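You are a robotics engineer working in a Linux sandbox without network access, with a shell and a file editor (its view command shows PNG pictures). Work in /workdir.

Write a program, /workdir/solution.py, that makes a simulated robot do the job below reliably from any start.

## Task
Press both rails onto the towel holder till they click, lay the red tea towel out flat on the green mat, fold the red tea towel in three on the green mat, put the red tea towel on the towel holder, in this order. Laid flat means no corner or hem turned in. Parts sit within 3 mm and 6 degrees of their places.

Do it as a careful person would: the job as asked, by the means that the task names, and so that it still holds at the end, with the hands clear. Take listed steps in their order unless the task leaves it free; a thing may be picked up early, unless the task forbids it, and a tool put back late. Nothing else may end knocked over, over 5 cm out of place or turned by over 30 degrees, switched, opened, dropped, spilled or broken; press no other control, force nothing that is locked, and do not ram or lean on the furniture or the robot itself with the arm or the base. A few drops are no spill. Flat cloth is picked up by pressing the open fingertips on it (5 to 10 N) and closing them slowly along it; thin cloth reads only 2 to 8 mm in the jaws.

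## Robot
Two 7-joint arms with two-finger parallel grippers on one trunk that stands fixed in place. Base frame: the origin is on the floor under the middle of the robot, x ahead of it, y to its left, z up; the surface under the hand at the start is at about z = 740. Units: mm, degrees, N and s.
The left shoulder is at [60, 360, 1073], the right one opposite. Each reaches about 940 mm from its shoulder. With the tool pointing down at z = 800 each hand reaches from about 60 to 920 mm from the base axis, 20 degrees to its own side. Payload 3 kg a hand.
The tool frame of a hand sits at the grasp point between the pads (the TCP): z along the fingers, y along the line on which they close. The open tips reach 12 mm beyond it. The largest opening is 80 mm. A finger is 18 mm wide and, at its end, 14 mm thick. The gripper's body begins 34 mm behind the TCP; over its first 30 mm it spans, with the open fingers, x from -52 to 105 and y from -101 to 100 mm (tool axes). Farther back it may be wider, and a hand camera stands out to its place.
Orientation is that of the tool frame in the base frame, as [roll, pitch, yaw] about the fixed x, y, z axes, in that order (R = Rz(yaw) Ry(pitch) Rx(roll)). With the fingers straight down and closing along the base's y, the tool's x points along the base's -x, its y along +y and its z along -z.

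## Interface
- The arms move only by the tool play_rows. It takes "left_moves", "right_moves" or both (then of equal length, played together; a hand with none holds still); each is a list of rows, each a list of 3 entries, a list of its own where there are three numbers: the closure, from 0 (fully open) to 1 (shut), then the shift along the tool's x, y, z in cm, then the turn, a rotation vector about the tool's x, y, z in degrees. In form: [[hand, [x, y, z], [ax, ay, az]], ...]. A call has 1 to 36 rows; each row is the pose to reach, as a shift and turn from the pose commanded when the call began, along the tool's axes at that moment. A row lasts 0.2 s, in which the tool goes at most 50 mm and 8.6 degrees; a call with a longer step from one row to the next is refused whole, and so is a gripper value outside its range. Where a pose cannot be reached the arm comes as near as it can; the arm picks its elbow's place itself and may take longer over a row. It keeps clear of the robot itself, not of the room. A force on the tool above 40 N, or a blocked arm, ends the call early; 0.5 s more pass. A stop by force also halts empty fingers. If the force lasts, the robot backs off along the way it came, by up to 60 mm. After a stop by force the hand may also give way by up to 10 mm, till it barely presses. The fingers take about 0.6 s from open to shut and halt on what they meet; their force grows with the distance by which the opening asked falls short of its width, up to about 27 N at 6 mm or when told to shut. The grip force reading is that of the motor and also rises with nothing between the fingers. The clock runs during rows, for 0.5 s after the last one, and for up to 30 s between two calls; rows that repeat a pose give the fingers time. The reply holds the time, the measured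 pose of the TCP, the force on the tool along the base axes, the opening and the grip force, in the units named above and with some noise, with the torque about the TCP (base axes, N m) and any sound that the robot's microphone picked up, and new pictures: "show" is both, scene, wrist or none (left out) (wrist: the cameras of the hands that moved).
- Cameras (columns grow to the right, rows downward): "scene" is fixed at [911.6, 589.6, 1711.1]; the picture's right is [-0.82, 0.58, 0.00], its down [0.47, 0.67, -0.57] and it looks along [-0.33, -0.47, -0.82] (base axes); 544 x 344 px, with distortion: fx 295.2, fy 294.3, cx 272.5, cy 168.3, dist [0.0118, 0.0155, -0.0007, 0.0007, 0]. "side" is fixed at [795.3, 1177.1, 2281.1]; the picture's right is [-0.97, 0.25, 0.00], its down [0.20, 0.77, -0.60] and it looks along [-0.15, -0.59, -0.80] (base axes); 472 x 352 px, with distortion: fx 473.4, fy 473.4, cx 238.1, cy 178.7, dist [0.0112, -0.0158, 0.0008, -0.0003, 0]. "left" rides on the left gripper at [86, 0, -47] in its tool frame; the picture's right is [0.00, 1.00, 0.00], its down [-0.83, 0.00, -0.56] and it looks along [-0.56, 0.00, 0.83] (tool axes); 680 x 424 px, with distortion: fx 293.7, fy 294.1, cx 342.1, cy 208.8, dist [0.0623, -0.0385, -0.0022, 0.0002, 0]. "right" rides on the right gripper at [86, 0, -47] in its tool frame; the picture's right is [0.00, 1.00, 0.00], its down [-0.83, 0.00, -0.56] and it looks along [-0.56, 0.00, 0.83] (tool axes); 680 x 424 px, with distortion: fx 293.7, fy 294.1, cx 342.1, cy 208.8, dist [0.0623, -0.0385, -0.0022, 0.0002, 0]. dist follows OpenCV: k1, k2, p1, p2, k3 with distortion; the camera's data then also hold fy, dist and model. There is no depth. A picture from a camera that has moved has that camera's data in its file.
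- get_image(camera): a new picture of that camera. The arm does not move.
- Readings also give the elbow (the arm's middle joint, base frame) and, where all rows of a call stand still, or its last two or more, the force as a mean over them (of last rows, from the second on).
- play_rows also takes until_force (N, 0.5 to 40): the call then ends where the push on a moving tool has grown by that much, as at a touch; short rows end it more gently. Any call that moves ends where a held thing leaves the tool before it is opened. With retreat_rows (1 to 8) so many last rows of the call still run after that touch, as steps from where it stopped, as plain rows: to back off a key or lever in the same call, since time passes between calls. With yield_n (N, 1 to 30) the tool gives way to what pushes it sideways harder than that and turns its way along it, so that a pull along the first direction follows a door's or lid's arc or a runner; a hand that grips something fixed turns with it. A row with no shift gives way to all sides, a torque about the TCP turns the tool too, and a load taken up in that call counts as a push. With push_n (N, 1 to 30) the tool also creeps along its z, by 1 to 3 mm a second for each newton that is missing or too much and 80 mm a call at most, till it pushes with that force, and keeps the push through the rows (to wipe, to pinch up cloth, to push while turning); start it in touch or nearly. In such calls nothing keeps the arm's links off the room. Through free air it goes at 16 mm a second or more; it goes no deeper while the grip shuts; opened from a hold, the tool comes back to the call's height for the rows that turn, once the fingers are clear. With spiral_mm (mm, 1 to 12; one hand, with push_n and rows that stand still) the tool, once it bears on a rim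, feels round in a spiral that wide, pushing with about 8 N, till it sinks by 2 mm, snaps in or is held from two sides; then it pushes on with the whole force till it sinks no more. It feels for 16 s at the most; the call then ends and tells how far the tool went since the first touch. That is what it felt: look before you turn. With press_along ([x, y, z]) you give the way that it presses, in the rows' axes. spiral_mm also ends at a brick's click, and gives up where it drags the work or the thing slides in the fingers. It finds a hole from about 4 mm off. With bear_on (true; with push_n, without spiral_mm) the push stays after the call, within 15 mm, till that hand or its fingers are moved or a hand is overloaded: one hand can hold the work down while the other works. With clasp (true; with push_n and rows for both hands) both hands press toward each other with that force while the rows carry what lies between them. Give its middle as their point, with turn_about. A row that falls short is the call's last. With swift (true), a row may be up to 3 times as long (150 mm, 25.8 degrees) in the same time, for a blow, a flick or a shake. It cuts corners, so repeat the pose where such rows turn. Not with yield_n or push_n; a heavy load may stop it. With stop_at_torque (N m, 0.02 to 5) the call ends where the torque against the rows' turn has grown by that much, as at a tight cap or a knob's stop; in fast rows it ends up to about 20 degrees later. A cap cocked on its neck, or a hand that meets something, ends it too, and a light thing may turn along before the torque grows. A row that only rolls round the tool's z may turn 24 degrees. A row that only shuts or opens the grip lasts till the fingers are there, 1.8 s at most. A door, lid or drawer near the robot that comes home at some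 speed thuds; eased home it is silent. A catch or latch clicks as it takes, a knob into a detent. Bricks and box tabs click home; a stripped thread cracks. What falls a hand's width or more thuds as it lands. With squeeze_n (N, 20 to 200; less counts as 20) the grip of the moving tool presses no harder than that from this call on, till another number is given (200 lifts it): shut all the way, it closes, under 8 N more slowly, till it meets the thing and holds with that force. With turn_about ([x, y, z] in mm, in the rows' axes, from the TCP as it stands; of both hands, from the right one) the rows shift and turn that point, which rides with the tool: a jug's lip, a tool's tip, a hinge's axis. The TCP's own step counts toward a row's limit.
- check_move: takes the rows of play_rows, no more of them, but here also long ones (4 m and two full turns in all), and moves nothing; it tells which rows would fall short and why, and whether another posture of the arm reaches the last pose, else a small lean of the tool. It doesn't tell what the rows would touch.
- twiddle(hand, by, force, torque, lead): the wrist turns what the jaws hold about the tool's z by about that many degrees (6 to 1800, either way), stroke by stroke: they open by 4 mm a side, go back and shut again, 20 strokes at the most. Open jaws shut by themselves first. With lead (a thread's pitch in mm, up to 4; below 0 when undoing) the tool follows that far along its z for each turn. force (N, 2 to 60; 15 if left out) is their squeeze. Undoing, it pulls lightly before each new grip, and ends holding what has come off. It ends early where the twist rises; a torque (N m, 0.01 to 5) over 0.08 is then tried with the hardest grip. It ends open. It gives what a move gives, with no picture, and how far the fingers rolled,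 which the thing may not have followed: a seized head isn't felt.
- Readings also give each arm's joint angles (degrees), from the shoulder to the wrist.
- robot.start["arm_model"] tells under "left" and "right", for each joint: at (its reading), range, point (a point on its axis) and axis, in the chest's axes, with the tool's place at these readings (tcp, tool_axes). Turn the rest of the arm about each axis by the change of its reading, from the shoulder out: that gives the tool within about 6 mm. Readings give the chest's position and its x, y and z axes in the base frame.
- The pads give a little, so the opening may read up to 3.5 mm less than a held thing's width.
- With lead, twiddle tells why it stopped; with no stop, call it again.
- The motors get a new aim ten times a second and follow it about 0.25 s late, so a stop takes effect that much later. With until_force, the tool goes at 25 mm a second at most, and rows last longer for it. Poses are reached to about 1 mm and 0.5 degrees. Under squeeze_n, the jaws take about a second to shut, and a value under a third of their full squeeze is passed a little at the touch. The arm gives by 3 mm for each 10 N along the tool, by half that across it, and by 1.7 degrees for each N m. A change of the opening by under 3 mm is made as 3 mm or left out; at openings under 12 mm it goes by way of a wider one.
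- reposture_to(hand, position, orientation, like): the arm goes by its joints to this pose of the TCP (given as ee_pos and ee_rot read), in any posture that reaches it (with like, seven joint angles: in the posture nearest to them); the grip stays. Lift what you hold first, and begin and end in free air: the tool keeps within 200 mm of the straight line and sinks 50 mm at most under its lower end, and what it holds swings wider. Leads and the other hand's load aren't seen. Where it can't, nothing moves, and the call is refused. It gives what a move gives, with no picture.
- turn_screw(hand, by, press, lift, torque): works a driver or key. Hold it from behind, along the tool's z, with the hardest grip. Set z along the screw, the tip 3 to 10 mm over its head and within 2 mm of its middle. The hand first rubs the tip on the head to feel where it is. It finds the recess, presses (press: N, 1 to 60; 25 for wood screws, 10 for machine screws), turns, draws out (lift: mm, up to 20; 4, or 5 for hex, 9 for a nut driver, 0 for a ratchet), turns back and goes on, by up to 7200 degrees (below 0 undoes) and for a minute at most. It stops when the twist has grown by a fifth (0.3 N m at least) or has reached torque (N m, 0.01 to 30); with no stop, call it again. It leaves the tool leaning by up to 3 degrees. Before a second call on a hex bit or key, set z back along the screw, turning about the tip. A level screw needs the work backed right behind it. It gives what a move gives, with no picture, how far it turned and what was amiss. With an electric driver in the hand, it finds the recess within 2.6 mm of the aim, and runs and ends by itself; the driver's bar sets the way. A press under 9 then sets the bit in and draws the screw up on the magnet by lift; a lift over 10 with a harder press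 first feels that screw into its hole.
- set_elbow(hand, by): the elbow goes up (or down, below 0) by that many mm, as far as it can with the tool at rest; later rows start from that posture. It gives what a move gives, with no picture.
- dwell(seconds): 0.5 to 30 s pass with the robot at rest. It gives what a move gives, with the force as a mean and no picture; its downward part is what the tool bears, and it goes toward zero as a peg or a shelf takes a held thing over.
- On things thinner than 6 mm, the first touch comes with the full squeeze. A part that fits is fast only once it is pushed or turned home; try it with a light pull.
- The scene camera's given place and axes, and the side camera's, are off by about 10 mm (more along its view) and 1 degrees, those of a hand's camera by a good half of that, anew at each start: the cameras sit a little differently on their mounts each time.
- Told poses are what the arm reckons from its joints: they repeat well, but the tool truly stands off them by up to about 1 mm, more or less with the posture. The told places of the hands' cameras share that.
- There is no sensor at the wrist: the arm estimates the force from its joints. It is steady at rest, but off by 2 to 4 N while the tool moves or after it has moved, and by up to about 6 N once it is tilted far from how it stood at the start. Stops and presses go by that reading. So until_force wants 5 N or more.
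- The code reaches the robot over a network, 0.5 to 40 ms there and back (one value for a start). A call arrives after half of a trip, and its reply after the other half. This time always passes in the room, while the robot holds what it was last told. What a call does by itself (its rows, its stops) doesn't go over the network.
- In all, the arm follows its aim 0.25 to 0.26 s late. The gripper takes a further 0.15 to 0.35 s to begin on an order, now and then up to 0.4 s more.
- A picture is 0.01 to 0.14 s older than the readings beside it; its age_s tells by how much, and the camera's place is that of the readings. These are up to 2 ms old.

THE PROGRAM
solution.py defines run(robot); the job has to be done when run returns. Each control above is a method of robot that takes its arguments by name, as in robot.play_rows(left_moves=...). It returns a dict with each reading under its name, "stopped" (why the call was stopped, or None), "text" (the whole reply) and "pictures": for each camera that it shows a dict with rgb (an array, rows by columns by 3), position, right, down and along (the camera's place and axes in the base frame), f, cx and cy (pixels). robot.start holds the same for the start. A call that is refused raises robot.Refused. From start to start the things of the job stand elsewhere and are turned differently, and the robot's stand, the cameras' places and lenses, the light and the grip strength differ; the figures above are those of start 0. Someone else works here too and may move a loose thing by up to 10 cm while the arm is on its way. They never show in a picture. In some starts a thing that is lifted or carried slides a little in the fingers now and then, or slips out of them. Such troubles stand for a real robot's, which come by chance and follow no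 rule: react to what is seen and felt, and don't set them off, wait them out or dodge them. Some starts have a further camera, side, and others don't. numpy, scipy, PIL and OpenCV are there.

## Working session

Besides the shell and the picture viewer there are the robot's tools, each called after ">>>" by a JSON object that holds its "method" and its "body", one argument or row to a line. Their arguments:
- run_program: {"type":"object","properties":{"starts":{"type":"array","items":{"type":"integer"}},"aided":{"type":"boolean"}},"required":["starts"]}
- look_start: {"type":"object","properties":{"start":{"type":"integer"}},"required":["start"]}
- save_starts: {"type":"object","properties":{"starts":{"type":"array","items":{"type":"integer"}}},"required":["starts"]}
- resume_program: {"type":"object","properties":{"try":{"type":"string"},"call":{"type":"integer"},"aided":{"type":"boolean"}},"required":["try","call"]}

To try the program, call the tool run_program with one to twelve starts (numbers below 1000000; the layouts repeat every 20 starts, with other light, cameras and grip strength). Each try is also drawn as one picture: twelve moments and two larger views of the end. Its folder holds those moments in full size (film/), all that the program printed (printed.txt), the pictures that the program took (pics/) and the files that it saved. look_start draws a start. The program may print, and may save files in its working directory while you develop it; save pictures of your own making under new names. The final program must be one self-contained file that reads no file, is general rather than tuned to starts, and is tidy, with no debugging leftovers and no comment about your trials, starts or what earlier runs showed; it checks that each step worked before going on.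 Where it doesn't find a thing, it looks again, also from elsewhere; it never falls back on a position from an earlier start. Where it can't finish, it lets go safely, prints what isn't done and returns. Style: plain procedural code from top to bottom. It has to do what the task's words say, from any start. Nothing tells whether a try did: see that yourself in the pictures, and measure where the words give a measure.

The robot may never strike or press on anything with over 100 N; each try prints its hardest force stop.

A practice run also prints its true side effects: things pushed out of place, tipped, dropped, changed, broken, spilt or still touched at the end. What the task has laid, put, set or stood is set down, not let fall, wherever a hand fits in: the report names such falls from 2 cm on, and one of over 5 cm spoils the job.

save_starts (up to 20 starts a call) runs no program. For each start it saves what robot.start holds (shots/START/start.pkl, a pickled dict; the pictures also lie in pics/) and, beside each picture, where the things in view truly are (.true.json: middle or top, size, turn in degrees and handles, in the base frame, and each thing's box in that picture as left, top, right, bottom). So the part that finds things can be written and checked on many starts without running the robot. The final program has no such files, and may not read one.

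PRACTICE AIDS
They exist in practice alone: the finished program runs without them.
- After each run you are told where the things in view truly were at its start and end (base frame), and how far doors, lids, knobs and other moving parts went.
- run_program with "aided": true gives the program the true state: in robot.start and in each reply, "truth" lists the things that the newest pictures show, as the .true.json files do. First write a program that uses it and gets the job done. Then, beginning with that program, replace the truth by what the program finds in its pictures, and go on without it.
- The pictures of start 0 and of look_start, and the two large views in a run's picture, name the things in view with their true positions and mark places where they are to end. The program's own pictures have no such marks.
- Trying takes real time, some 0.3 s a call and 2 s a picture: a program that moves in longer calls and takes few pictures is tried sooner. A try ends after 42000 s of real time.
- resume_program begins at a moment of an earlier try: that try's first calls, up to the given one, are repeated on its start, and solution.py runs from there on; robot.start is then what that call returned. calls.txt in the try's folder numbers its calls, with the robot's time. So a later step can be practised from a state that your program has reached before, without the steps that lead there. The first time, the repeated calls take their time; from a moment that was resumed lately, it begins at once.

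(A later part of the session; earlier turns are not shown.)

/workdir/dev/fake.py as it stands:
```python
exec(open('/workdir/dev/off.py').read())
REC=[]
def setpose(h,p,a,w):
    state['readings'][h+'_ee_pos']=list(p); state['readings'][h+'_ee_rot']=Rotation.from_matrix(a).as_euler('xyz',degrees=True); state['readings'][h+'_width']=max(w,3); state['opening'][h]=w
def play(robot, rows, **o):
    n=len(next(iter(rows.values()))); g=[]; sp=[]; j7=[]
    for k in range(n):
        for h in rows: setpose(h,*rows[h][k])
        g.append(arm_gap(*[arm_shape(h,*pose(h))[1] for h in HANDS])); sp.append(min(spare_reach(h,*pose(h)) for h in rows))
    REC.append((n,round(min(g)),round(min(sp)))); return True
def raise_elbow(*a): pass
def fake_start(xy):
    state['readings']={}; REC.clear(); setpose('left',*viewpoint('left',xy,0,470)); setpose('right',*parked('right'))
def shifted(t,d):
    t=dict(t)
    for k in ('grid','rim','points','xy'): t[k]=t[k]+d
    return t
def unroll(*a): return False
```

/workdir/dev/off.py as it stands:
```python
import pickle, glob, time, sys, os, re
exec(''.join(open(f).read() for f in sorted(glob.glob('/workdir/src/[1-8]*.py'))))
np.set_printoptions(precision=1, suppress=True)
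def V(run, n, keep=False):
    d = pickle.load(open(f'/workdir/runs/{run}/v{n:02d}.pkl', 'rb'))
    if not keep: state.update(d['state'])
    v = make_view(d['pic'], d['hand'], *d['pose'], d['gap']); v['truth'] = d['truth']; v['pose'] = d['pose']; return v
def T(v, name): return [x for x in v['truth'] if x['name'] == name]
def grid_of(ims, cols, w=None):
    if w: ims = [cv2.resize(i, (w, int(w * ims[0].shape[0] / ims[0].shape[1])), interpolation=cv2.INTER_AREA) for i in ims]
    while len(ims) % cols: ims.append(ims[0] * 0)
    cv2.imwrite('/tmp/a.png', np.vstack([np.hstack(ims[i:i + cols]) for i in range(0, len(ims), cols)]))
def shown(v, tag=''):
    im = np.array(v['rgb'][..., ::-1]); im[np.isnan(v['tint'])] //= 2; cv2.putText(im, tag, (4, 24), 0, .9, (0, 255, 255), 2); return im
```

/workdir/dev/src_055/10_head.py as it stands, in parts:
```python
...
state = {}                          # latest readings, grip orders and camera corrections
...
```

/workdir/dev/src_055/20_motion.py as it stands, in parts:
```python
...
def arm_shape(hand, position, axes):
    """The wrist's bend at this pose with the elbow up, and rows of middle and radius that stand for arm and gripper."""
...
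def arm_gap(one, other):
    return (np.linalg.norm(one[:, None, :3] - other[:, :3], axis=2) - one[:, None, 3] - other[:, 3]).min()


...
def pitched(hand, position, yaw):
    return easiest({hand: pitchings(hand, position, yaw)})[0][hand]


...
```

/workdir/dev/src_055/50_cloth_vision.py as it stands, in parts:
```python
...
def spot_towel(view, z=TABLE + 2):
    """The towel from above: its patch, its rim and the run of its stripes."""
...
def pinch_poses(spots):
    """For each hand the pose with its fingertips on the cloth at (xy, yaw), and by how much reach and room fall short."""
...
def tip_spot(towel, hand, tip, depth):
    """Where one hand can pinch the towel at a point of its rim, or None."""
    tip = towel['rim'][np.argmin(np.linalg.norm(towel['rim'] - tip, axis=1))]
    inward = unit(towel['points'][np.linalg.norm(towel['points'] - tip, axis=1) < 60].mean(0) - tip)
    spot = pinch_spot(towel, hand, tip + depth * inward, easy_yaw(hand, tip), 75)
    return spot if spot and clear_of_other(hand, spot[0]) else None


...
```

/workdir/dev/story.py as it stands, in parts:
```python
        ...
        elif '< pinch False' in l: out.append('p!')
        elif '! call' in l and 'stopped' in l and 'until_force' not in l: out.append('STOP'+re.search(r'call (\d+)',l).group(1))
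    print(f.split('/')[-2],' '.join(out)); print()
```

>>> {"method": "run_program", "body": {
  "starts": [101,103,104,105,107,109,111,112,115,116,117,118],
  "aided": true
}}

```text
start 101: the program ran to its end; ended at 547 s after 248 calls; force stops 0; side effects: none; picture: runs/055_start101/film.png
truly, at the start (base frame, mm): towel holder middle [644.0, -203.0, 754.0], turned -129.0 degrees; side rail middle [621.0, -231.0, 778.0], turned -129.0 degrees; side rail middle [666.0, -175.0, 778.0], turned -129.0 degrees; red tea towel middle [497.0, 426.0, 763.0], its own corners [[532.0, 392.0, 741.0], [559.0, 303.0, 766.0], [416.0, 449.0, 741.0], [535.0, 562.0, 741.0]], 25% lying open; green mat top [620.0, 45.0, 740.0], turned -90.0 degrees; towel holder top [644.0, -203.0, 754.0], turned -129.0 degrees
truly, at the end (base frame, mm): towel holder middle [642.0, -227.0, 754.0], turned -146.0 degrees; side rail middle [559.0, -283.0, 778.0], turned -146.0 degrees; side rail middle [724.0, -171.0, 778.0], turned -146.0 degrees; red tea towel middle [645.0, -230.0, 761.0], its own corners [[651.0, -132.0, 755.0], [764.0, -295.0, 755.0], [675.0, -380.0, 755.0], [531.0, -174.0, 796.0]], 32% lying open; green mat top [620.0, 45.0, 740.0], turned -90.0 degrees; towel holder top [642.0, -227.0, 754.0], turned -146.0 degrees
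Done: both rails clicked on, the towel folded in three and on the holder.

start 103: the program ran to its end; ended at 419 s after 186 calls; force stops 0; side effects: none; picture: runs/055_start103/film.png
truly, at the start (base frame, mm): towel holder middle [451.0, -245.0, 754.0], turned -96.0 degrees; side rail middle [447.0, -280.0, 778.0], turned -96.0 degrees; side rail middle [455.0, -209.0, 778.0], turned -96.0 degrees; red tea towel middle [370.0, 459.0, 761.0], its own corners [[396.0, 440.0, 741.0], [440.0, 369.0, 763.0], [303.0, 479.0, 786.0], [434.0, 582.0, 741.0]], 22% lying open; green mat top [470.0, 45.0, 740.0], turned -90.0 degrees; towel holder top [451.0, -245.0, 754.0], turned -96.0 degrees
truly, at the end (base frame, mm): towel holder middle [459.0, -233.0, 754.0], turned -102.0 degrees; side rail middle [437.0, -331.0, 778.0], turned -102.0 degrees; side rail middle [480.0, -136.0, 778.0], turned -102.0 degrees; red tea towel middle [467.0, -238.0, 763.0], its own corners [[331.0, -205.0, 755.0], [594.0, -201.0, 755.0], [595.0, -329.0, 755.0], [335.0, -277.0, 755.0]], 32% lying open; green mat top [470.0, 45.0, 740.0], turned -90.0 degrees; towel holder top [459.0, -233.0, 754.0], turned -102.0 degrees
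Done: both rails clicked on, the towel folded in three and on the holder.

start 104: the program ran to its end; ended at 386 s after 170 calls; force stops 0; side effects: none; picture: runs/055_start104/film.png
truly, at the start (base frame, mm): towel holder middle [503.0, -437.0, 754.0], turned 73.0 degrees; side rail middle [514.0, -403.0, 778.0], turned 73.0 degrees; side rail middle [492.0, -471.0, 778.0], turned 73.0 degrees; red tea towel middle [451.0, 271.0, 762.0], its own corners [[490.0, 251.0, 741.0], [549.0, 195.0, 766.0], [346.0, 327.0, 741.0], [422.0, 402.0, 741.0]], 25% lying open; green mat top [470.0, -105.0, 740.0], turned -90.0 degrees; towel holder top [503.0, -437.0, 754.0], turned 73.0 degrees
truly, at the end (base frame, mm): towel holder middle [507.0, -426.0, 754.0], turned 67.0 degrees; side rail middle [546.0, -334.0, 778.0], turned 67.0 degrees; side rail middle [469.0, -519.0, 778.0], turned 67.0 degrees; red tea towel middle [532.0, -440.0, 764.0], its own corners [[382.0, -457.0, 766.0], [632.0, -552.0, 755.0], [630.0, -436.0, 755.0], [471.0, -328.0, 755.0]], 32% lying open; green mat top [470.0, -105.0, 740.0], turned -90.0 degrees; towel holder top [507.0, -426.0, 754.0], turned 67.0 degrees
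Done: both rails clicked on, the towel folded in three and on the holder.

start 105: the program ran to its end; ended at 427 s after 181 calls; force stops 0; side effects: none; picture: runs/055_start105/film.png
truly, at the start (base frame, mm): towel holder middle [527.0, -388.0, 754.0], turned 176.0 degrees; side rail middle [491.0, -385.0, 778.0], turned 176.0 degrees; side rail middle [563.0, -391.0, 778.0], turned 176.0 degrees; red tea towel middle [495.0, 332.0, 767.0], its own corners [[516.0, 312.0, 741.0], [574.0, 243.0, 767.0], [432.0, 313.0, 743.0], [506.0, 478.0, 741.0]], 20% lying open; green mat top [520.0, -55.0, 740.0], turned -90.0 degrees; towel holder top [527.0, -388.0, 754.0], turned 176.0 degrees
truly, at the end (base frame, mm): towel holder middle [517.0, -391.0, 754.0], turned -176.0 degrees; side rail middle [417.0, -398.0, 778.0], turned -176.0 degrees; side rail middle [617.0, -385.0, 778.0], turned -176.0 degrees; red tea towel middle [517.0, -384.0, 760.0], its own corners [[579.0, -462.0, 755.0], [574.0, -258.0, 755.0], [457.0, -250.0, 756.0], [461.0, -508.0, 775.0]], 32% lying open; green mat top [520.0, -55.0, 740.0], turned -90.0 degrees; towel holder top [517.0, -391.0, 754.0], turned -176.0 degrees
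Done: both rails clicked on, the towel folded in three and on the holder.

start 107: the program ran to its end; ended at 336 s after 144 calls; force stops 0; side effects: none; picture: runs/055_start107/film.png
truly, at the start (base frame, mm): towel holder middle [583.0, -304.0, 754.0], turned 60.0 degrees; side rail middle [601.0, -273.0, 778.0], turned 60.0 degrees; side rail middle [565.0, -336.0, 778.0], turned 60.0 degrees; red tea towel middle [558.0, 433.0, 764.0], its own corners [[585.0, 412.0, 741.0], [638.0, 340.0, 762.0], [479.0, 461.0, 772.0], [617.0, 554.0, 743.0]], 20% lying open; green mat top [570.0, 45.0, 740.0], turned -90.0 degrees; towel holder top [583.0, -304.0, 754.0], turned 60.0 degrees
truly, at the end (base frame, mm): towel holder middle [593.0, -301.0, 754.0], turned 55.0 degrees; side rail middle [650.0, -219.0, 778.0], turned 55.0 degrees; side rail middle [536.0, -383.0, 778.0], turned 55.0 degrees; red tea towel middle [587.0, -301.0, 762.0], its own corners [[439.0, -275.0, 755.0], [645.0, -431.0, 772.0], [721.0, -318.0, 755.0], [529.0, -175.0, 755.0]], 32% lying open; green mat top [570.0, 45.0, 740.0], turned -90.0 degrees; towel holder top [593.0, -301.0, 754.0], turned 55.0 degrees
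Done: both rails clicked on, the towel folded in three and on the holder.

start 109: the program ran to its end; ended at 712 s after 306 calls; force stops 1, the hardest at 56 N; side effects: th towel is still touched; picture: runs/055_start109/film.png
truly, at the start (base frame, mm): towel holder middle [500.0, -381.0, 754.0], turned 109.0 degrees; side rail middle [489.0, -347.0, 778.0], turned 109.0 degrees; side rail middle [512.0, -415.0, 778.0], turned 109.0 degrees; red tea towel middle [413.0, 269.0, 761.0], its own corners [[447.0, 246.0, 741.0], [498.0, 170.0, 763.0], [280.0, 293.0, 743.0], [431.0, 401.0, 741.0]], 25% lying open; green mat top [470.0, -105.0, 740.0], turned -90.0 degrees; towel holder top [500.0, -381.0, 754.0], turned 109.0 degrees
truly, at the end (base frame, mm): towel holder middle [440.0, -571.0, 754.0], turned 111.0 degrees; side rail middle [404.0, -478.0, 778.0], turned 111.0 degrees; side rail middle [476.0, -665.0, 778.0], turned 111.0 degrees; red tea towel middle [666.0, 15.0, 750.0], its own corners [[570.0, -133.0, 745.0], [646.0, -179.0, 744.0], [560.0, 132.0, 743.0], [655.0, 224.0, 743.0]], 37% lying open; green mat top [470.0, -105.0, 740.0], turned -90.0 degrees; towel holder top [440.0, -571.0, 754.0], turned 111.0 degrees
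^^^^^^^^^^^^^^^^^^^^^^^^^^^^^
  File "solution.py", line 229, in travel
    if not play(robot, {hand: poses[:36] for hand, poses in rows.items()}, **named):
           ~~~~^^^^^^^^^^^^^^^^^^^^^^^^^^^^^^^^^^^^^^^^^^^^^^^^^^^^^^^^^^^^^^^^^^^^
  File "solution.py", line 1619, in play
    if _tm.time() - _D['t0'] > LIMIT: raise Late()
                                      ^^^^^^^^^^^^
<run_path>.Late

start 111: the program ran to its end; ended at 385 s after 156 calls; force stops 0; side effects: none; picture: runs/055_start111/film.png
truly, at the start (base frame, mm): towel holder middle [456.0, -450.0, 754.0], turned -21.0 degrees; side rail middle [490.0, -463.0, 778.0], turned -21.0 degrees; side rail middle [423.0, -436.0, 778.0], turned -21.0 degrees; red tea towel middle [384.0, 328.0, 763.0], its own corners [[424.0, 312.0, 741.0], [460.0, 227.0, 767.0], [327.0, 335.0, 741.0], [441.0, 447.0, 758.0]], 24% lying open; green mat top [470.0, -105.0, 740.0], turned -90.0 degrees; towel holder top [456.0, -450.0, 754.0], turned -21.0 degrees
truly, at the end (base frame, mm): towel holder middle [450.0, -448.0, 754.0], turned -16.0 degrees; side rail middle [546.0, -477.0, 778.0], turned -16.0 degrees; side rail middle [354.0, -420.0, 778.0], turned -16.0 degrees; red tea towel middle [443.0, -441.0, 762.0], its own corners [[430.0, -288.0, 757.0], [350.0, -541.0, 757.0], [459.0, -568.0, 755.0], [550.0, -346.0, 755.0]], 32% lying open; green mat top [470.0, -105.0, 740.0], turned -90.0 degrees; towel holder top [450.0, -448.0, 754.0], turned -16.0 degrees
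Done: both rails clicked on, the towel folded in three and on the holder.

start 112: the program ran to its end; ended at 525 s after 229 calls; force stops 0; side effects: none; picture: runs/055_start112/film.png
truly, at the start (base frame, mm): towel holder middle [562.0, -341.0, 754.0], turned 146.0 degrees; side rail middle [532.0, -321.0, 778.0], turned 146.0 degrees; side rail middle [592.0, -361.0, 778.0], turned 146.0 degrees; red tea towel middle [402.0, 374.0, 758.0], its own corners [[442.0, 362.0, 741.0], [509.0, 282.0, 762.0], [331.0, 378.0, 741.0], [458.0, 480.0, 750.0]], 26% lying open; green mat top [470.0, 45.0, 740.0], turned -90.0 degrees; towel holder top [562.0, -341.0, 754.0], turned 146.0 degrees
truly, at the end (base frame, mm): towel holder middle [558.0, -338.0, 754.0], turned 151.0 degrees; side rail middle [471.0, -289.0, 778.0], turned 151.0 degrees; side rail middle [645.0, -387.0, 778.0], turned 151.0 degrees; red tea towel middle [555.0, -331.0, 760.0], its own corners [[554.0, -475.0, 755.0], [678.0, -242.0, 755.0], [560.0, -190.0, 768.0], [440.0, -427.0, 759.0]], 33% lying open; green mat top [470.0, 45.0, 740.0], turned -90.0 degrees; towel holder top [558.0, -338.0, 754.0], turned 151.0 degrees
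Done: both rails clicked on, the towel folded in three and on the holder.

start 115: the program ran to its end; ended at 770 s after 341 calls; force stops 0; side effects: none; picture: runs/055_start115/film.png
truly, at the start (base frame, mm): towel holder middle [449.0, -415.0, 754.0], turned 86.0 degrees; side rail middle [452.0, -379.0, 778.0], turned 86.0 degrees; side rail middle [447.0, -451.0, 778.0], turned 86.0 degrees; red tea towel middle [384.0, 417.0, 760.0], its own corners [[423.0, 397.0, 741.0], [475.0, 323.0, 742.0], [290.0, 449.0, 741.0], [420.0, 535.0, 741.0]], 24% lying open; green mat top [470.0, -5.0, 740.0], turned -90.0 degrees; towel holder top [449.0, -415.0, 754.0], turned 86.0 degrees
truly, at the end (base frame, mm): towel holder middle [474.0, -460.0, 754.0], turned 84.0 degrees; side rail middle [483.0, -360.0, 778.0], turned 84.0 degrees; side rail middle [464.0, -559.0, 778.0], turned 84.0 degrees; red tea towel middle [538.0, 63.0, 743.0], its own corners [[446.0, 185.0, 741.0], [488.0, -87.0, 746.0], [626.0, -67.0, 741.0], [595.0, 200.0, 752.0]], 36% lying open; green mat top [470.0, -5.0, 740.0], turned -90.0 degrees; towel holder top [474.0, -460.0, 754.0], turned 84.0 degrees
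st=1, **route_between(goals))
  File "solution.py", line 229, in travel
    if not play(robot, {hand: poses[:36] for hand, poses in rows.items()}, **named):
           ~~~~^^^^^^^^^^^^^^^^^^^^^^^^^^^^^^^^^^^^^^^^^^^^^^^^^^^^^^^^^^^^^^^^^^^^
  File "solution.py", line 1619, in play
    if _tm.time() - _D['t0'] > LIMIT: raise Late()
                                      ^^^^^^^^^^^^
<run_path>.Late

start 116: the program ran to its end; ended at 401 s after 186 calls; force stops 0; side effects: none; picture: runs/055_start116/film.png
truly, at the start (base frame, mm): towel holder middle [446.0, -514.0, 754.0], turned 88.0 degrees; side rail middle [447.0, -478.0, 778.0], turned 88.0 degrees; side rail middle [444.0, -550.0, 778.0], turned 88.0 degrees; red tea towel middle [418.0, 273.0, 763.0], its own corners [[450.0, 255.0, 741.0], [496.0, 181.0, 767.0], [302.0, 305.0, 743.0], [464.0, 405.0, 754.0]], 23% lying open; green mat top [470.0, -105.0, 740.0], turned -90.0 degrees; towel holder top [446.0, -514.0, 754.0], turned 88.0 degrees
truly, at the end (base frame, mm): towel holder middle [446.0, -510.0, 754.0], turned 84.0 degrees; side rail middle [456.0, -411.0, 778.0], turned 84.0 degrees; side rail middle [435.0, -610.0, 778.0], turned 84.0 degrees; red tea towel middle [459.0, -508.0, 762.0], its own corners [[569.0, -592.0, 767.0], [319.0, -564.0, 774.0], [342.0, -413.0, 757.0], [553.0, -458.0, 759.0]], 32% lying open; green mat top [470.0, -105.0, 740.0], turned -90.0 degrees; towel holder top [446.0, -510.0, 754.0], turned 84.0 degrees
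Done: both rails clicked on, the towel folded in three and on the holder.

start 117: the program ran to its end; ended at 301 s after 137 calls; force stops 0; side effects: none; picture: runs/055_start117/film.png
truly, at the start (base frame, mm): towel holder middle [548.0, -468.0, 754.0], turned -172.0 degrees; side rail middle [513.0, -473.0, 778.0], turned -172.0 degrees; side rail middle [584.0, -463.0, 778.0], turned -172.0 degrees; red tea towel middle [437.0, 305.0, 759.0], its own corners [[476.0, 298.0, 741.0], [526.0, 206.0, 760.0], [348.0, 406.0, 741.0], [501.0, 380.0, 749.0]], 27% lying open; green mat top [470.0, -105.0, 740.0], turned -90.0 degrees; towel holder top [548.0, -468.0, 754.0], turned -172.0 degrees
truly, at the end (base frame, mm): towel holder middle [556.0, -469.0, 754.0], turned -177.0 degrees; side rail middle [456.0, -474.0, 778.0], turned -177.0 degrees; side rail middle [656.0, -464.0, 778.0], turned -177.0 degrees; red tea towel middle [551.0, -458.0, 759.0], its own corners [[490.0, -591.0, 764.0], [491.0, -320.0, 755.0], [620.0, -344.0, 755.0], [631.0, -582.0, 755.0]], 32% lying open; green mat top [470.0, -105.0, 740.0], turned -90.0 degrees; towel holder top [556.0, -469.0, 754.0], turned -177.0 degrees
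Done: both rails clicked on, the towel folded in three and on the holder.

start 118: the program ran to its end; ended at 456 s after 187 calls; force stops 2, the hardest at 54 N; side effects: none; picture: runs/055_start118/film.png
truly, at the start (base frame, mm): towel holder middle [449.0, -380.0, 754.0], turned -29.0 degrees; side rail middle [481.0, -398.0, 778.0], turned -29.0 degrees; side rail middle [418.0, -363.0, 778.0], turned -29.0 degrees; red tea towel middle [305.0, 309.0, 763.0], its own corners [[337.0, 285.0, 741.0], [379.0, 213.0, 784.0], [225.0, 312.0, 743.0], [327.0, 470.0, 745.0]], 23% lying open; green mat top [420.0, -55.0, 740.0], turned -90.0 degrees; towel holder top [449.0, -380.0, 754.0], turned -29.0 degrees
truly, at the end (base frame, mm): towel holder middle [438.0, -378.0, 754.0], turned -25.0 degrees; side rail middle [529.0, -419.0, 778.0], turned -25.0 degrees; side rail middle [348.0, -336.0, 778.0], turned -25.0 degrees; red tea towel middle [435.0, -367.0, 764.0], its own corners [[325.0, -447.0, 783.0], [445.0, -217.0, 756.0], [548.0, -293.0, 755.0], [387.0, -473.0, 755.0]], 30% lying open; green mat top [420.0, -55.0, 740.0], turned -90.0 degrees; towel holder top [438.0, -378.0, 754.0], turned -25.0 degrees
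Done: both rails clicked on, the towel folded in three and on the holder.
```

```bash
cd /workdir; python3 dev/story.py 055; cat dev/stack.py; cat dev/cells.py; ls runs/055_start101 | head -20
```

```text
055_start101 MOVE@178 [17:.25] O t T t L [19:.53] F< L [21:.63] S< L [22:.87] F< L [24:.79] D [26:.94] F+ L [27:.67] D [29:.95] D [30:.96] F< L [32:.76] D [34:.97] FOLD@2658 STOP180 [35:.36] MOVE@3065 [45:.36] CARRY [47:.32]

055_start103 STOP29 MOVE@218 [16:.22] O t T t L [18:.71] F< L [20:.68] D [22:.7] F+ L [23:.73] D [25:.75] D [26:.74] F< L [28:.81] D [29:.99] D [31:.99] FOLD@2125 [32:.35] MOVE@2364 [34:.35] CARRY [36:.32]

055_start104 MOVE@201 [14:.25] O t T t! [17:.2] O t T t L [19:.43] S< L [20:.62] F< L [22:.72] D [24:.99] D [26:.98] D [27:.98] FOLD@2155 [28:.39] MOVE@2425 [30:.39] CARRY [31:.35] CARRY [33:.32]

055_start105 MOVE@161 [15:.2] O t T t L [17:.62] F< L [19:.65] S< L [20:.84] F< L [22:.76] D [23:.77] D [25:.76] F+ L [26:.78] D [28:.98] D [30:.99] FOLD@2239 [31:.36] MOVE@2579 [33:.36] CARRY [35:.32]

055_start107 MOVE@161 [14:.2] O t T t L [16:.61] F< L [18:.54] S< L [19:.77] STOP93 F< L [21:.74] D [22:.98] FOLD@1730 [23:.35] MOVE@2063 [25:.35] CARRY [27:.32]

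055_start109 MOVE@189 [14:.25] O t T t! [17:.28] O t T t! [20:.22] O t T t! [23:.24] O t T t! [26:.25] O t T t! [29:.32] O STOP123 t T t L [31:.33] O t T t L [33:.56] F< L [35:.67] p! [37:.64] F< L [39:.64] F< L [41:.37] O t T t L [43:.32] O t T t L [45:.43] F+ L [46:.47] p! [47:.48] p! [48:.48] O t T t L [50:.37] O

055_start111 MOVE@213 [14:.24] O t T t L [16:.45] F< L [18:.5] S< L [19:.86] F< L [20:.71] D [21:.98] D [23:.98] FOLD@2046 [24:.36] MOVE@2295 [26:.36] CARRY [28:.32]

055_start112 MOVE@205 [14:.26] O t T t L [16:.42] O t T t L [18:.58] F< L [20:.68] D [22:.83] F+ L [23:.66] D [25:.72] D [26:.73] F< L [28:.64] D [30:.65] D [32:.66] F+ L [33:.69] D [35:.0] D [37:.99] FOLD@3390 [38:.38] MOVE@3742 [40:.38] CARRY [42:.33]

055_start115 STOP30 MOVE@210 [17:.24] O t T t! [20:.34] O t T t! [23:.25] O t T t! [26:.25] O t T t! [29:.24] O t T t! [32:.26] O t T t! [35:.27] O t T t! [38:.25] O t T t! [41:.26] O t T t! [44:.28] O t T t L [46:.56] S< L [47:.84] F< L [49:.68] F+ L [50:.8] D [52:.95] F< L [53:.67] D [54:.92] D [56:.97] F+ L [57:.75] D [59:.75] D [60:.76] F< L [62:.76] D [63:.99] D [65:.99] FOLD@6283 [66:.36] MOVE@6611

055_start116 MOVE@274 [17:.23] O t T t! [20:.26] O t T t L [22:.55] F< L [24:.7] D [26:.7] F+ L [27:.8] D [29:.98] D [30:.98] D [32:.0] FOLD@2037 [33:.35] MOVE@2254 [35:.35] CARRY [37:.32]

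055_start117 MOVE@167 [14:.27] O t T t L [16:.64] D [17:.78] F< L [19:.93] D [20:.0] D [22:.99] D [23:.98] FOLD@1290 [24:.35] MOVE@1631 [26:.35] CARRY [28:.32]

055_start118 STOP22 MOVE@206 [14:.23] O t T t L [16:.32] O t T t L [18:.46] F< L [20:.78] D [21:.97] D [22:.99] F+ L [23:.77] D [25:.98] D [27:.98] D STOP152 [28:.99] FOLD@2525 [29:.33] MOVE@2962 [31:.33] CARRY STOP176 [33:.3]

exec(open('/workdir/dev/off.py').read())
def planrgb(v, lo, hi, step, z):
    g = plan_grid(lo, hi, step); v['f32'] = np.asarray(v['rgb'], np.float32)
    im = np.nan_to_num(plan(v, 'f32', g, z))[::-1, ::-1, ::-1]
    return np.ascontiguousarray(np.clip(im * 1.25, 0, 255).astype(np.uint8))
ims=[]
for a in sys.argv[1:]:
    r,s,n=a.split(':'); v=V(f'{r}_start{s}',int(n)); tw=T(v,'red tea towel')[0]; C=np.array(tw['own_corners']); z=BOARD_TOP+6 if C[:,2].min()>752 else TABLE+2
    t=spot_towel(v,z); m=t['xy']; lo,hi=m-220,m+220
    im=planrgb(v,lo,hi,1.0,z); px=lambda p:(int(hi[1]-p[1]),int(hi[0]-p[0]))
    for k,c in enumerate(C): cv2.putText(im,'%d'%k,(px(c)[0]-4,px(c)[1]+4),0,.5,(255,255,0),1)
    b=outline_box(t); cv2.putText(im,'%s %.2f L%d B%d f%.2f'%(a,tw['lies_open'],b[1],b[2],t['opened']*LONG*SHORT/b[1]/b[2]),(3,16),0,.55,(0,255,255),1); ims.append(im[:440,:440])
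    print(a,{k:tw[k] for k in tw if k not in('box','name')})
grid_of(ims,4)
# cells.py run cols step start:n,n,... 
import sys; B=sys.argv[1:]
src=open('/workdir/dev/towels.py').read().split("if __name__")[0]; exec(src)
ims=[]
for a in B[3:]:
    s,ns=a.split(':')
    for n in ns.split(','):
        for k in (range(int(n.split('-')[0]),int(n.split('-')[1])+1) if '-' in n else [int(n)]): ims.append(cell(f'{B[0]}_start{s}',k,float(B[2])))
grid_of(ims,int(B[1]))
calls.txt
film
film.png
joints.txt
log.txt
pics
printed.txt
solution.py
v01.pkl
v02.pkl
v03.pkl
v04.pkl
v05.pkl
v06.pkl
v07.pkl
v08.pkl
v09.pkl
v10.pkl
v11.pkl
v12.pkl
```

```bash
cd /workdir; python3 dev/stack.py 055:101:47 055:103:36 055:104:33 055:105:35 055:107:27 055:111:28 055:112:42 055:116:37 055:117:28 055:118:33 055:104:31 055:104:28 | cut -c1-330
```

```text
055:101:47 {'centre': [645.0, -230.0, 761.0], 'corners': [[520.0, -157.0, 762.0], [675.0, -380.0, 755.0], [768.0, -306.0, 755.0], [630.0, -88.0, 781.0]], 'top_z': 796.0, 'own_corners': [[651.0, -132.0, 755.0], [764.0, -295.0, 755.0], [675.0, -380.0, 755.0], [531.0, -174.0, 796.0]], 'lies_open': 0.32}
055:103:36 {'centre': [467.0, -238.0, 763.0], 'corners': [[335.0, -277.0, 755.0], [595.0, -329.0, 755.0], [602.0, -198.0, 755.0], [356.0, -139.0, 755.0]], 'top_z': 782.0, 'own_corners': [[331.0, -205.0, 755.0], [594.0, -201.0, 755.0], [595.0, -329.0, 755.0], [335.0, -277.0, 755.0]], 'lies_open': 0.32}
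055:104:33 {'centre': [532.0, -440.0, 764.0], 'corners': [[382.0, -457.0, 766.0], [632.0, -552.0, 755.0], [659.0, -432.0, 766.0], [443.0, -328.0, 762.0]], 'top_z': 792.0, 'own_corners': [[382.0, -457.0, 766.0], [632.0, -552.0, 755.0], [630.0, -436.0, 755.0], [471.0, -328.0, 755.0]], 'lies_open': 0.32}
055:105:35 {'centre': [517.0, -384.0, 760.0], 'corners': [[457.0, -250.0, 756.0], [461.0, -508.0, 755.0], [599.0, -508.0, 770.0], [568.0, -242.0, 755.0]], 'top_z': 785.0, 'own_corners': [[579.0, -462.0, 755.0], [574.0, -258.0, 755.0], [457.0, -250.0, 756.0], [461.0, -508.0, 775.0]], 'lies_open': 0.32}
055:107:27 {'centre': [587.0, -301.0, 762.0], 'corners': [[439.0, -275.0, 755.0], [662.0, -429.0, 757.0], [727.0, -319.0, 764.0], [518.0, -173.0, 755.0]], 'top_z': 788.0, 'own_corners': [[439.0, -275.0, 755.0], [645.0, -431.0, 772.0], [721.0, -318.0, 755.0], [529.0, -175.0, 755.0]], 'lies_open': 0.32}
055:111:28 {'centre': [443.0, -441.0, 762.0], 'corners': [[350.0, -541.0, 757.0], [460.0, -582.0, 773.0], [550.0, -346.0, 755.0], [430.0, -288.0, 757.0]], 'top_z': 787.0, 'own_corners': [[430.0, -288.0, 757.0], [350.0, -541.0, 757.0], [459.0, -568.0, 755.0], [550.0, -346.0, 755.0]], 'lies_open': 0.32}
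055:112:42 {'centre': [555.0, -331.0, 760.0], 'corners': [[424.0, -407.0, 756.0], [541.0, -480.0, 780.0], [678.0, -242.0, 755.0], [560.0, -190.0, 768.0]], 'top_z': 781.0, 'own_corners': [[554.0, -475.0, 755.0], [678.0, -242.0, 755.0], [560.0, -190.0, 768.0], [440.0, -427.0, 759.0]], 'lies_open': 0.33}
055:116:37 {'centre': [459.0, -508.0, 762.0], 'corners': [[319.0, -564.0, 774.0], [569.0, -592.0, 767.0], [583.0, -464.0, 757.0], [342.0, -413.0, 757.0]], 'top_z': 795.0, 'own_corners': [[569.0, -592.0, 767.0], [319.0, -564.0, 774.0], [342.0, -413.0, 757.0], [553.0, -458.0, 759.0]], 'lies_open': 0.32}
055:117:28 {'centre': [551.0, -458.0, 759.0], 'corners': [[491.0, -320.0, 755.0], [495.0, -602.0, 766.0], [636.0, -582.0, 767.0], [611.0, -329.0, 755.0]], 'top_z': 785.0, 'own_corners': [[490.0, -591.0, 764.0], [491.0, -320.0, 755.0], [620.0, -344.0, 755.0], [631.0, -582.0, 755.0]], 'lies_open': 0.32}
055:118:33 {'centre': [435.0, -367.0, 764.0], 'corners': [[325.0, -447.0, 783.0], [433.0, -508.0, 773.0], [545.0, -268.0, 755.0], [445.0, -217.0, 756.0]], 'top_z': 802.0, 'own_corners': [[325.0, -447.0, 783.0], [445.0, -217.0, 756.0], [548.0, -293.0, 755.0], [387.0, -473.0, 755.0]], 'lies_open': 0.3}
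055:104:31 {'centre': [520.0, -55.0, 746.0], 'corners': [[449.0, 79.0, 752.0], [447.0, -189.0, 741.0], [582.0, -187.0, 741.0], [606.0, 81.0, 741.0]], 'top_z': 773.0, 'own_corners': [[449.0, 79.0, 752.0], [447.0, -189.0, 741.0], [565.0, -182.0, 741.0], [606.0, 81.0, 741.0]], 'lies_open': 0.35}
055:104:28 {'centre': [520.0, -22.0, 744.0], 'corners': [[446.0, 117.0, 751.0], [436.0, -153.0, 745.0], [603.0, -152.0, 741.0], [603.0, 115.0, 741.0]], 'top_z': 762.0, 'own_corners': [[446.0, 117.0, 751.0], [436.0, -153.0, 745.0], [585.0, -151.0, 741.0], [603.0, 115.0, 741.0]], 'lies_open': 0.39}
```

View /tmp/a.png

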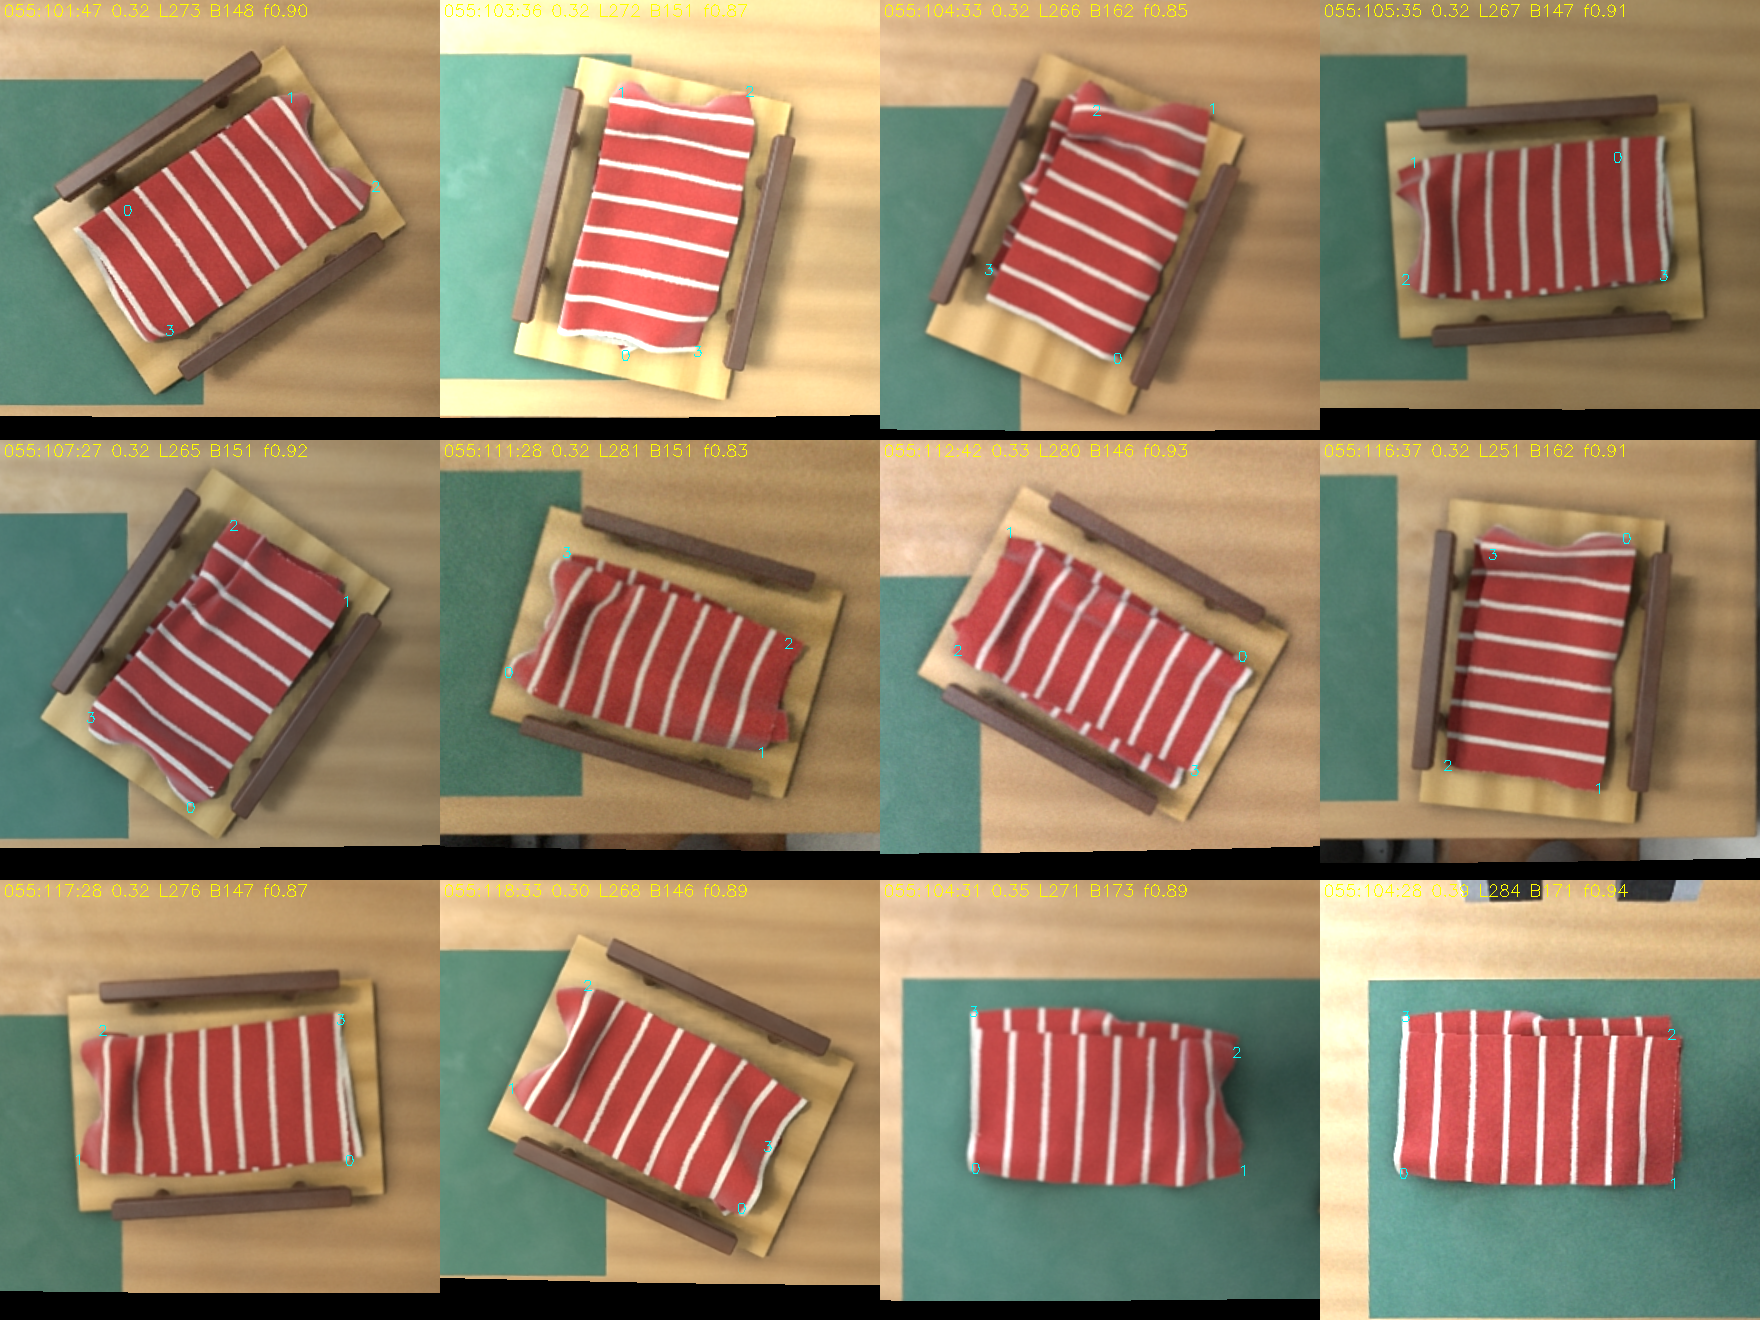

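```bash
cd /workdir; awk '/> open_out/{c++} c>=1 && c<=3' runs/055_start109/log.txt | cut -c1-230 | head -70
```

```text
  89.1  290   > open_out ({xy:[404.3, 284.1] opened:0.21 cut_off:False} ())
  89.1  291     > grip_tip (left {xy:[404.3, 284.1] opened:0.21 cut_off:False} [413.6, 305.0])
  89.1  291       > pinch ({left:([439.1, 288.1] -83.8)})
  99.3  370         ! call 53 {'push_n': 8} l [439.5, 285.1, 758.6] F[-1.0, 1.0, 7.5] w7.8 miss 1  []
 100.2  380       < pinch True w 5.1 14.0
 100.2  380     < grip_tip True w 5.1 14.0
 100.2  380     > hang_and_trail (left)
 108.4  466     < hang_and_trail [470.0, -111.7] w 4.3 14.0
 111.2  488     photo v15 right call 58 0.26 [[467, 358, 741], [511, 221, 741], [448, 118, 767], [413, 200, 741]]
 111.2  488     > grip_tip (right {xy:[467.6, 278.0] opened:0.26 cut_off:False} [461.9, 123.1])
 111.2  488     < grip_tip False w 4.3 14.0
 111.2  488   < open_out None w 4.3 14.0
 113.9  511   > look_at_towel ([595.0, 50.0])
 118.0  524     photo v16 left call 62 0.28 [[467, 358, 741], [511, 221, 741], [447, 117, 766], [413, 199, 741]]
 120.8  532     photo v17 left call 64 0.28 [[467, 358, 741], [511, 221, 741], [447, 117, 766], [413, 199, 741]]
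 120.8  532   < look_at_towel {xy:[467.1, 276.2] opened:0.26 cut_off:False} w 14.0 14.0
 120.8  532   > lies_flat (0)
 120.8  532   < lies_flat False w 14.0 14.0
 120.8  532   > hem_to_draw ([575.0, -103.4] 0)
 120.8  532   < hem_to_draw None w 14.0 14.0
 120.8  532   > choose_hem (0)
 120.8  532   < choose_hem None w 14.0 14.0
 120.8  532   > open_out ({xy:[467.1, 276.2] opened:0.26 cut_off:False} ())
 120.8  532     > grip_tip (left {xy:[467.1, 276.2] opened:0.26 cut_off:False} [481.3, 439.6])
 120.8  533       > pinch ({left:([481.1, 402.1] 10.7)})
 129.6  600         ! call 67 {'push_n': 8} l [483.0, 401.4, 756.7] F[-1.6, 0.8, 8.8] w5.1 miss 2  []
 130.5  611       < pinch True w 5.1 14.0
 130.5  611     < grip_tip True w 5.1 14.0
 130.5  611     > hang_and_trail (left)
 139.1  729     < hang_and_trail [470.0, -111.7] w 4.7 14.0
 142.6  789     photo v18 right call 72 0.19 [[493, 411, 772], [468, 216, 743], [401, 176, 760], [433, 314, 741]]
 142.6  789     > grip_tip (right {xy:[445.5, 308.8] opened:0.18 cut_off:True} [429.1, 178.6])
 142.6  789     < grip_tip False w 4.7 14.0
 142.6  789   < open_out None w 4.7 14.0
 145.3  828   > look_at_towel ([595.0, 50.0])
 149.4  843     photo v19 left call 76 0.22 [[494, 423, 756], [472, 215, 745], [401, 176, 761], [433, 313, 741]]
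 151.8  851     photo v20 left call 78 0.22 [[494, 423, 756], [472, 215, 745], [401, 176, 761], [433, 313, 741]]
 151.8  852   < look_at_towel {xy:[446.5, 314.7] opened:0.20 cut_off:False} w 14.0 14.0
 151.8  852   > lies_flat (0)
 151.8  852   < lies_flat False w 14.0 14.0
 151.8  852   > hem_to_draw ([575.0, -103.4] 0)
 151.8  852   < hem_to_draw None w 14.0 14.0
 151.8  852   > choose_hem (0)
 151.8  852   < choose_hem None w 14.0 14.0
 151.8  852   > open_out ({xy:[446.5, 314.7] opened:0.20 cut_off:False} ())
 151.8  852     > grip_tip (left {xy:[446.5, 314.7] opened:0.20 cut_off:False} [452.5, 472.6])
 151.8  852       > pinch ({left:([445.1, 430.6] -14.0)})
 164.3 1022         ! call 81 {'push_n': 8} l [446.7, 430.3, 757.6] F[2.0, -1.3, 7.8] w2.7 miss 0  []
 165.2 1040       < pinch True w 2.7 14.0
 165.2 1040     < grip_tip True w 2.7 14.0
 165.2 1040     > hang_and_trail (left)
 173.9 1182     < hang_and_trail [470.0, -111.7] w 2.3 14.0
 176.6 1226     photo v21 right call 86 0.23 [[522, 396, 765], [457, 198, 750], [495, 139, 751], [475, 272, 741]]
 176.6 1226     > grip_tip (right {xy:[471.2, 296.4] opened:0.22 cut_off:True} [492.7, 145.6])
 176.6 1226     < grip_tip False w 2.3 14.0
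 176.6 1226   < open_out None w 2.3 14.0
 179.2 1257   > look_at_towel ([595.0, 50.0])
 182.6 1274     photo v22 left call 90 0.24 [[528, 392, 761], [458, 198, 750], [495, 139, 751], [475, 272, 741]]
 185.2 1283     photo v23 left call 92 0.24 [[528, 392, 761], [458, 198, 750], [495, 139, 751], [475, 272, 741]]
 185.2 1283   < look_at_towel {xy:[472.0, 299.9] opened:0.23 cut_off:False} w 14.4 14.0
 185.2 1283   > lies_flat (0)
 185.2 1283   < lies_flat False w 14.4 14.0
 185.2 1283   > hem_to_draw ([575.0, -103.4] 0)
 185.2 1283   < hem_to_draw None w 14.4 14.0
 185.2 1283   > choose_hem (0)
 185.2 1283   < choose_hem None w 14.4 14.0
```

```bash
cd /workdir; cat > /tmp/f.py <<'E'
exec(open('/workdir/dev/fake.py').read())
for f in sorted(glob.glob('/workdir/runs/05[45]*/log.txt')):
    run=f.split('/')[-2]; L=open(f).read().splitlines(); J=open(f.replace('log.txt','joints.txt')).read().splitlines()
    for i,l in enumerate(L):
        if '< hang_and_trail [' in l:
            rest=L[i+1:i+14]
            ph=[x for x in rest if 'photo' in x]
            if not ph or ' right ' not in ph[0]: continue
            n,call=map(int,re.search(r'photo v(\d+) \w+ call (\d+)',ph[0]).groups())
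            jl=[j for j in J if j.split()[1]=='l' and int(j.split()[0])<call][-1]
            p=np.array(eval(re.search(r'(\[.*?\])',jl).group(1)),float)
            v=V(run,n); t=spot_towel(v)
            if t is None: continue
            state['readings']={}; lp=pitched('left',p,-70); setpose('left',*lp,0); setpose('right',*v['pose'],14)
            tip=t['rim'][np.argmin(t['rim'][:,1])]
            APART=0; s=tip_spot(t,'right',tip,5)
            res=[x for x in L[i+1:i+30] if '< grip_tip' in x or '< take_other' in x]
            stop=[x for x in L[i+1:i+12] if 'stopped' in x and 'until_force' not in x]
            if not s: print(run[4:],n,'no spot',tip); continue
            pp=pinch_poses({'right':s})[0]['right']; d=np.linalg.norm(s[0]-p[:2])
            g=min(arm_gap(arm_shape('right',pp[0]+[0,0,dz],pp[1])[1],arm_shape('left',*lp)[1]) for dz in (0,95))
            if d<300 or stop: print(run,n,'dist %d gap %d yaw %d'%(d,g,s[1]),res[0].split('<')[1][:16] if res else '',stop[0][-110:] if stop else '')
E
timeout 550 python3 /tmp/f.py
```

```text
054_start80 15 dist 276 gap 79 yaw 62  grip_tip True w 
054_start82 43 dist 130 gap -1 yaw 82  grip_tip True w 
054_start82 45 dist 299 gap 104 yaw 100  grip_tip True w 
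054_start83 36 dist 296 gap 61 yaw 20  grip_tip True w 
054_start84 15 dist 283 gap 97 yaw 125  grip_tip True w 
054_start86 30 dist 280 gap 97 yaw 92  grip_tip True w 
054_start89 22 dist 224 gap 30 yaw 130  grip_tip True w 
054_start90 14 dist 164 gap -23 yaw 103  grip_tip False  
054_start90 31 dist 188 gap 7 yaw 33  grip_tip False  
054_start90 37 dist 261 gap 53 yaw 48  grip_tip True w 
054_start94 32 dist 370 gap 157 yaw 45  grip_tip True w 3.5] w9.8 miss 2 stopped in row 8 (right hand): the held thing left the tool; the commanded pose is now the []
054_start99 15 dist 298 gap 107 yaw 107  grip_tip True w 
054_start99 22 dist 222 gap 19 yaw 82  grip_tip True w 
055_start104 15 dist 124 gap -41 yaw 147  grip_tip False  
055_start104 18 dist 253 gap 56 yaw 74  grip_tip True w 
055_start109 15 dist 247 gap 65 yaw 125  grip_tip False  
055_start109 18 dist 190 gap -1 yaw 130  grip_tip False  
055_start109 21 dist 216 gap 10 yaw 64  grip_tip False  
055_start109 24 dist 205 gap 27 yaw 129  grip_tip False  
055_start109 27 dist 213 gap 24 yaw 33  grip_tip False  
055_start111 15 dist 290 gap 106 yaw 92  grip_tip True w 
055_start112 15 dist 293 gap 94 yaw 61  grip_tip True w 
055_start115 18 dist 205 gap -9 yaw 12  grip_tip False  
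055_start115 21 dist 241 gap 66 yaw 115  grip_tip False  
055_start115 24 dist 236 gap 21 yaw 22  grip_tip False  
055_start115 27 dist 249 gap 71 yaw 113  grip_tip False  
055_start115 30 dist 247 gap 69 yaw 81  grip_tip False  
055_start115 33 dist 228 gap 40 yaw 85  grip_tip False  
055_start115 36 dist 244 gap 66 yaw 97  grip_tip False  
055_start115 39 dist 242 gap 47 yaw 86  grip_tip False  
055_start115 42 dist 243 gap 52 yaw 67  grip_tip False  
055_start116 18 dist 187 gap -28 yaw 121  grip_tip False  
```

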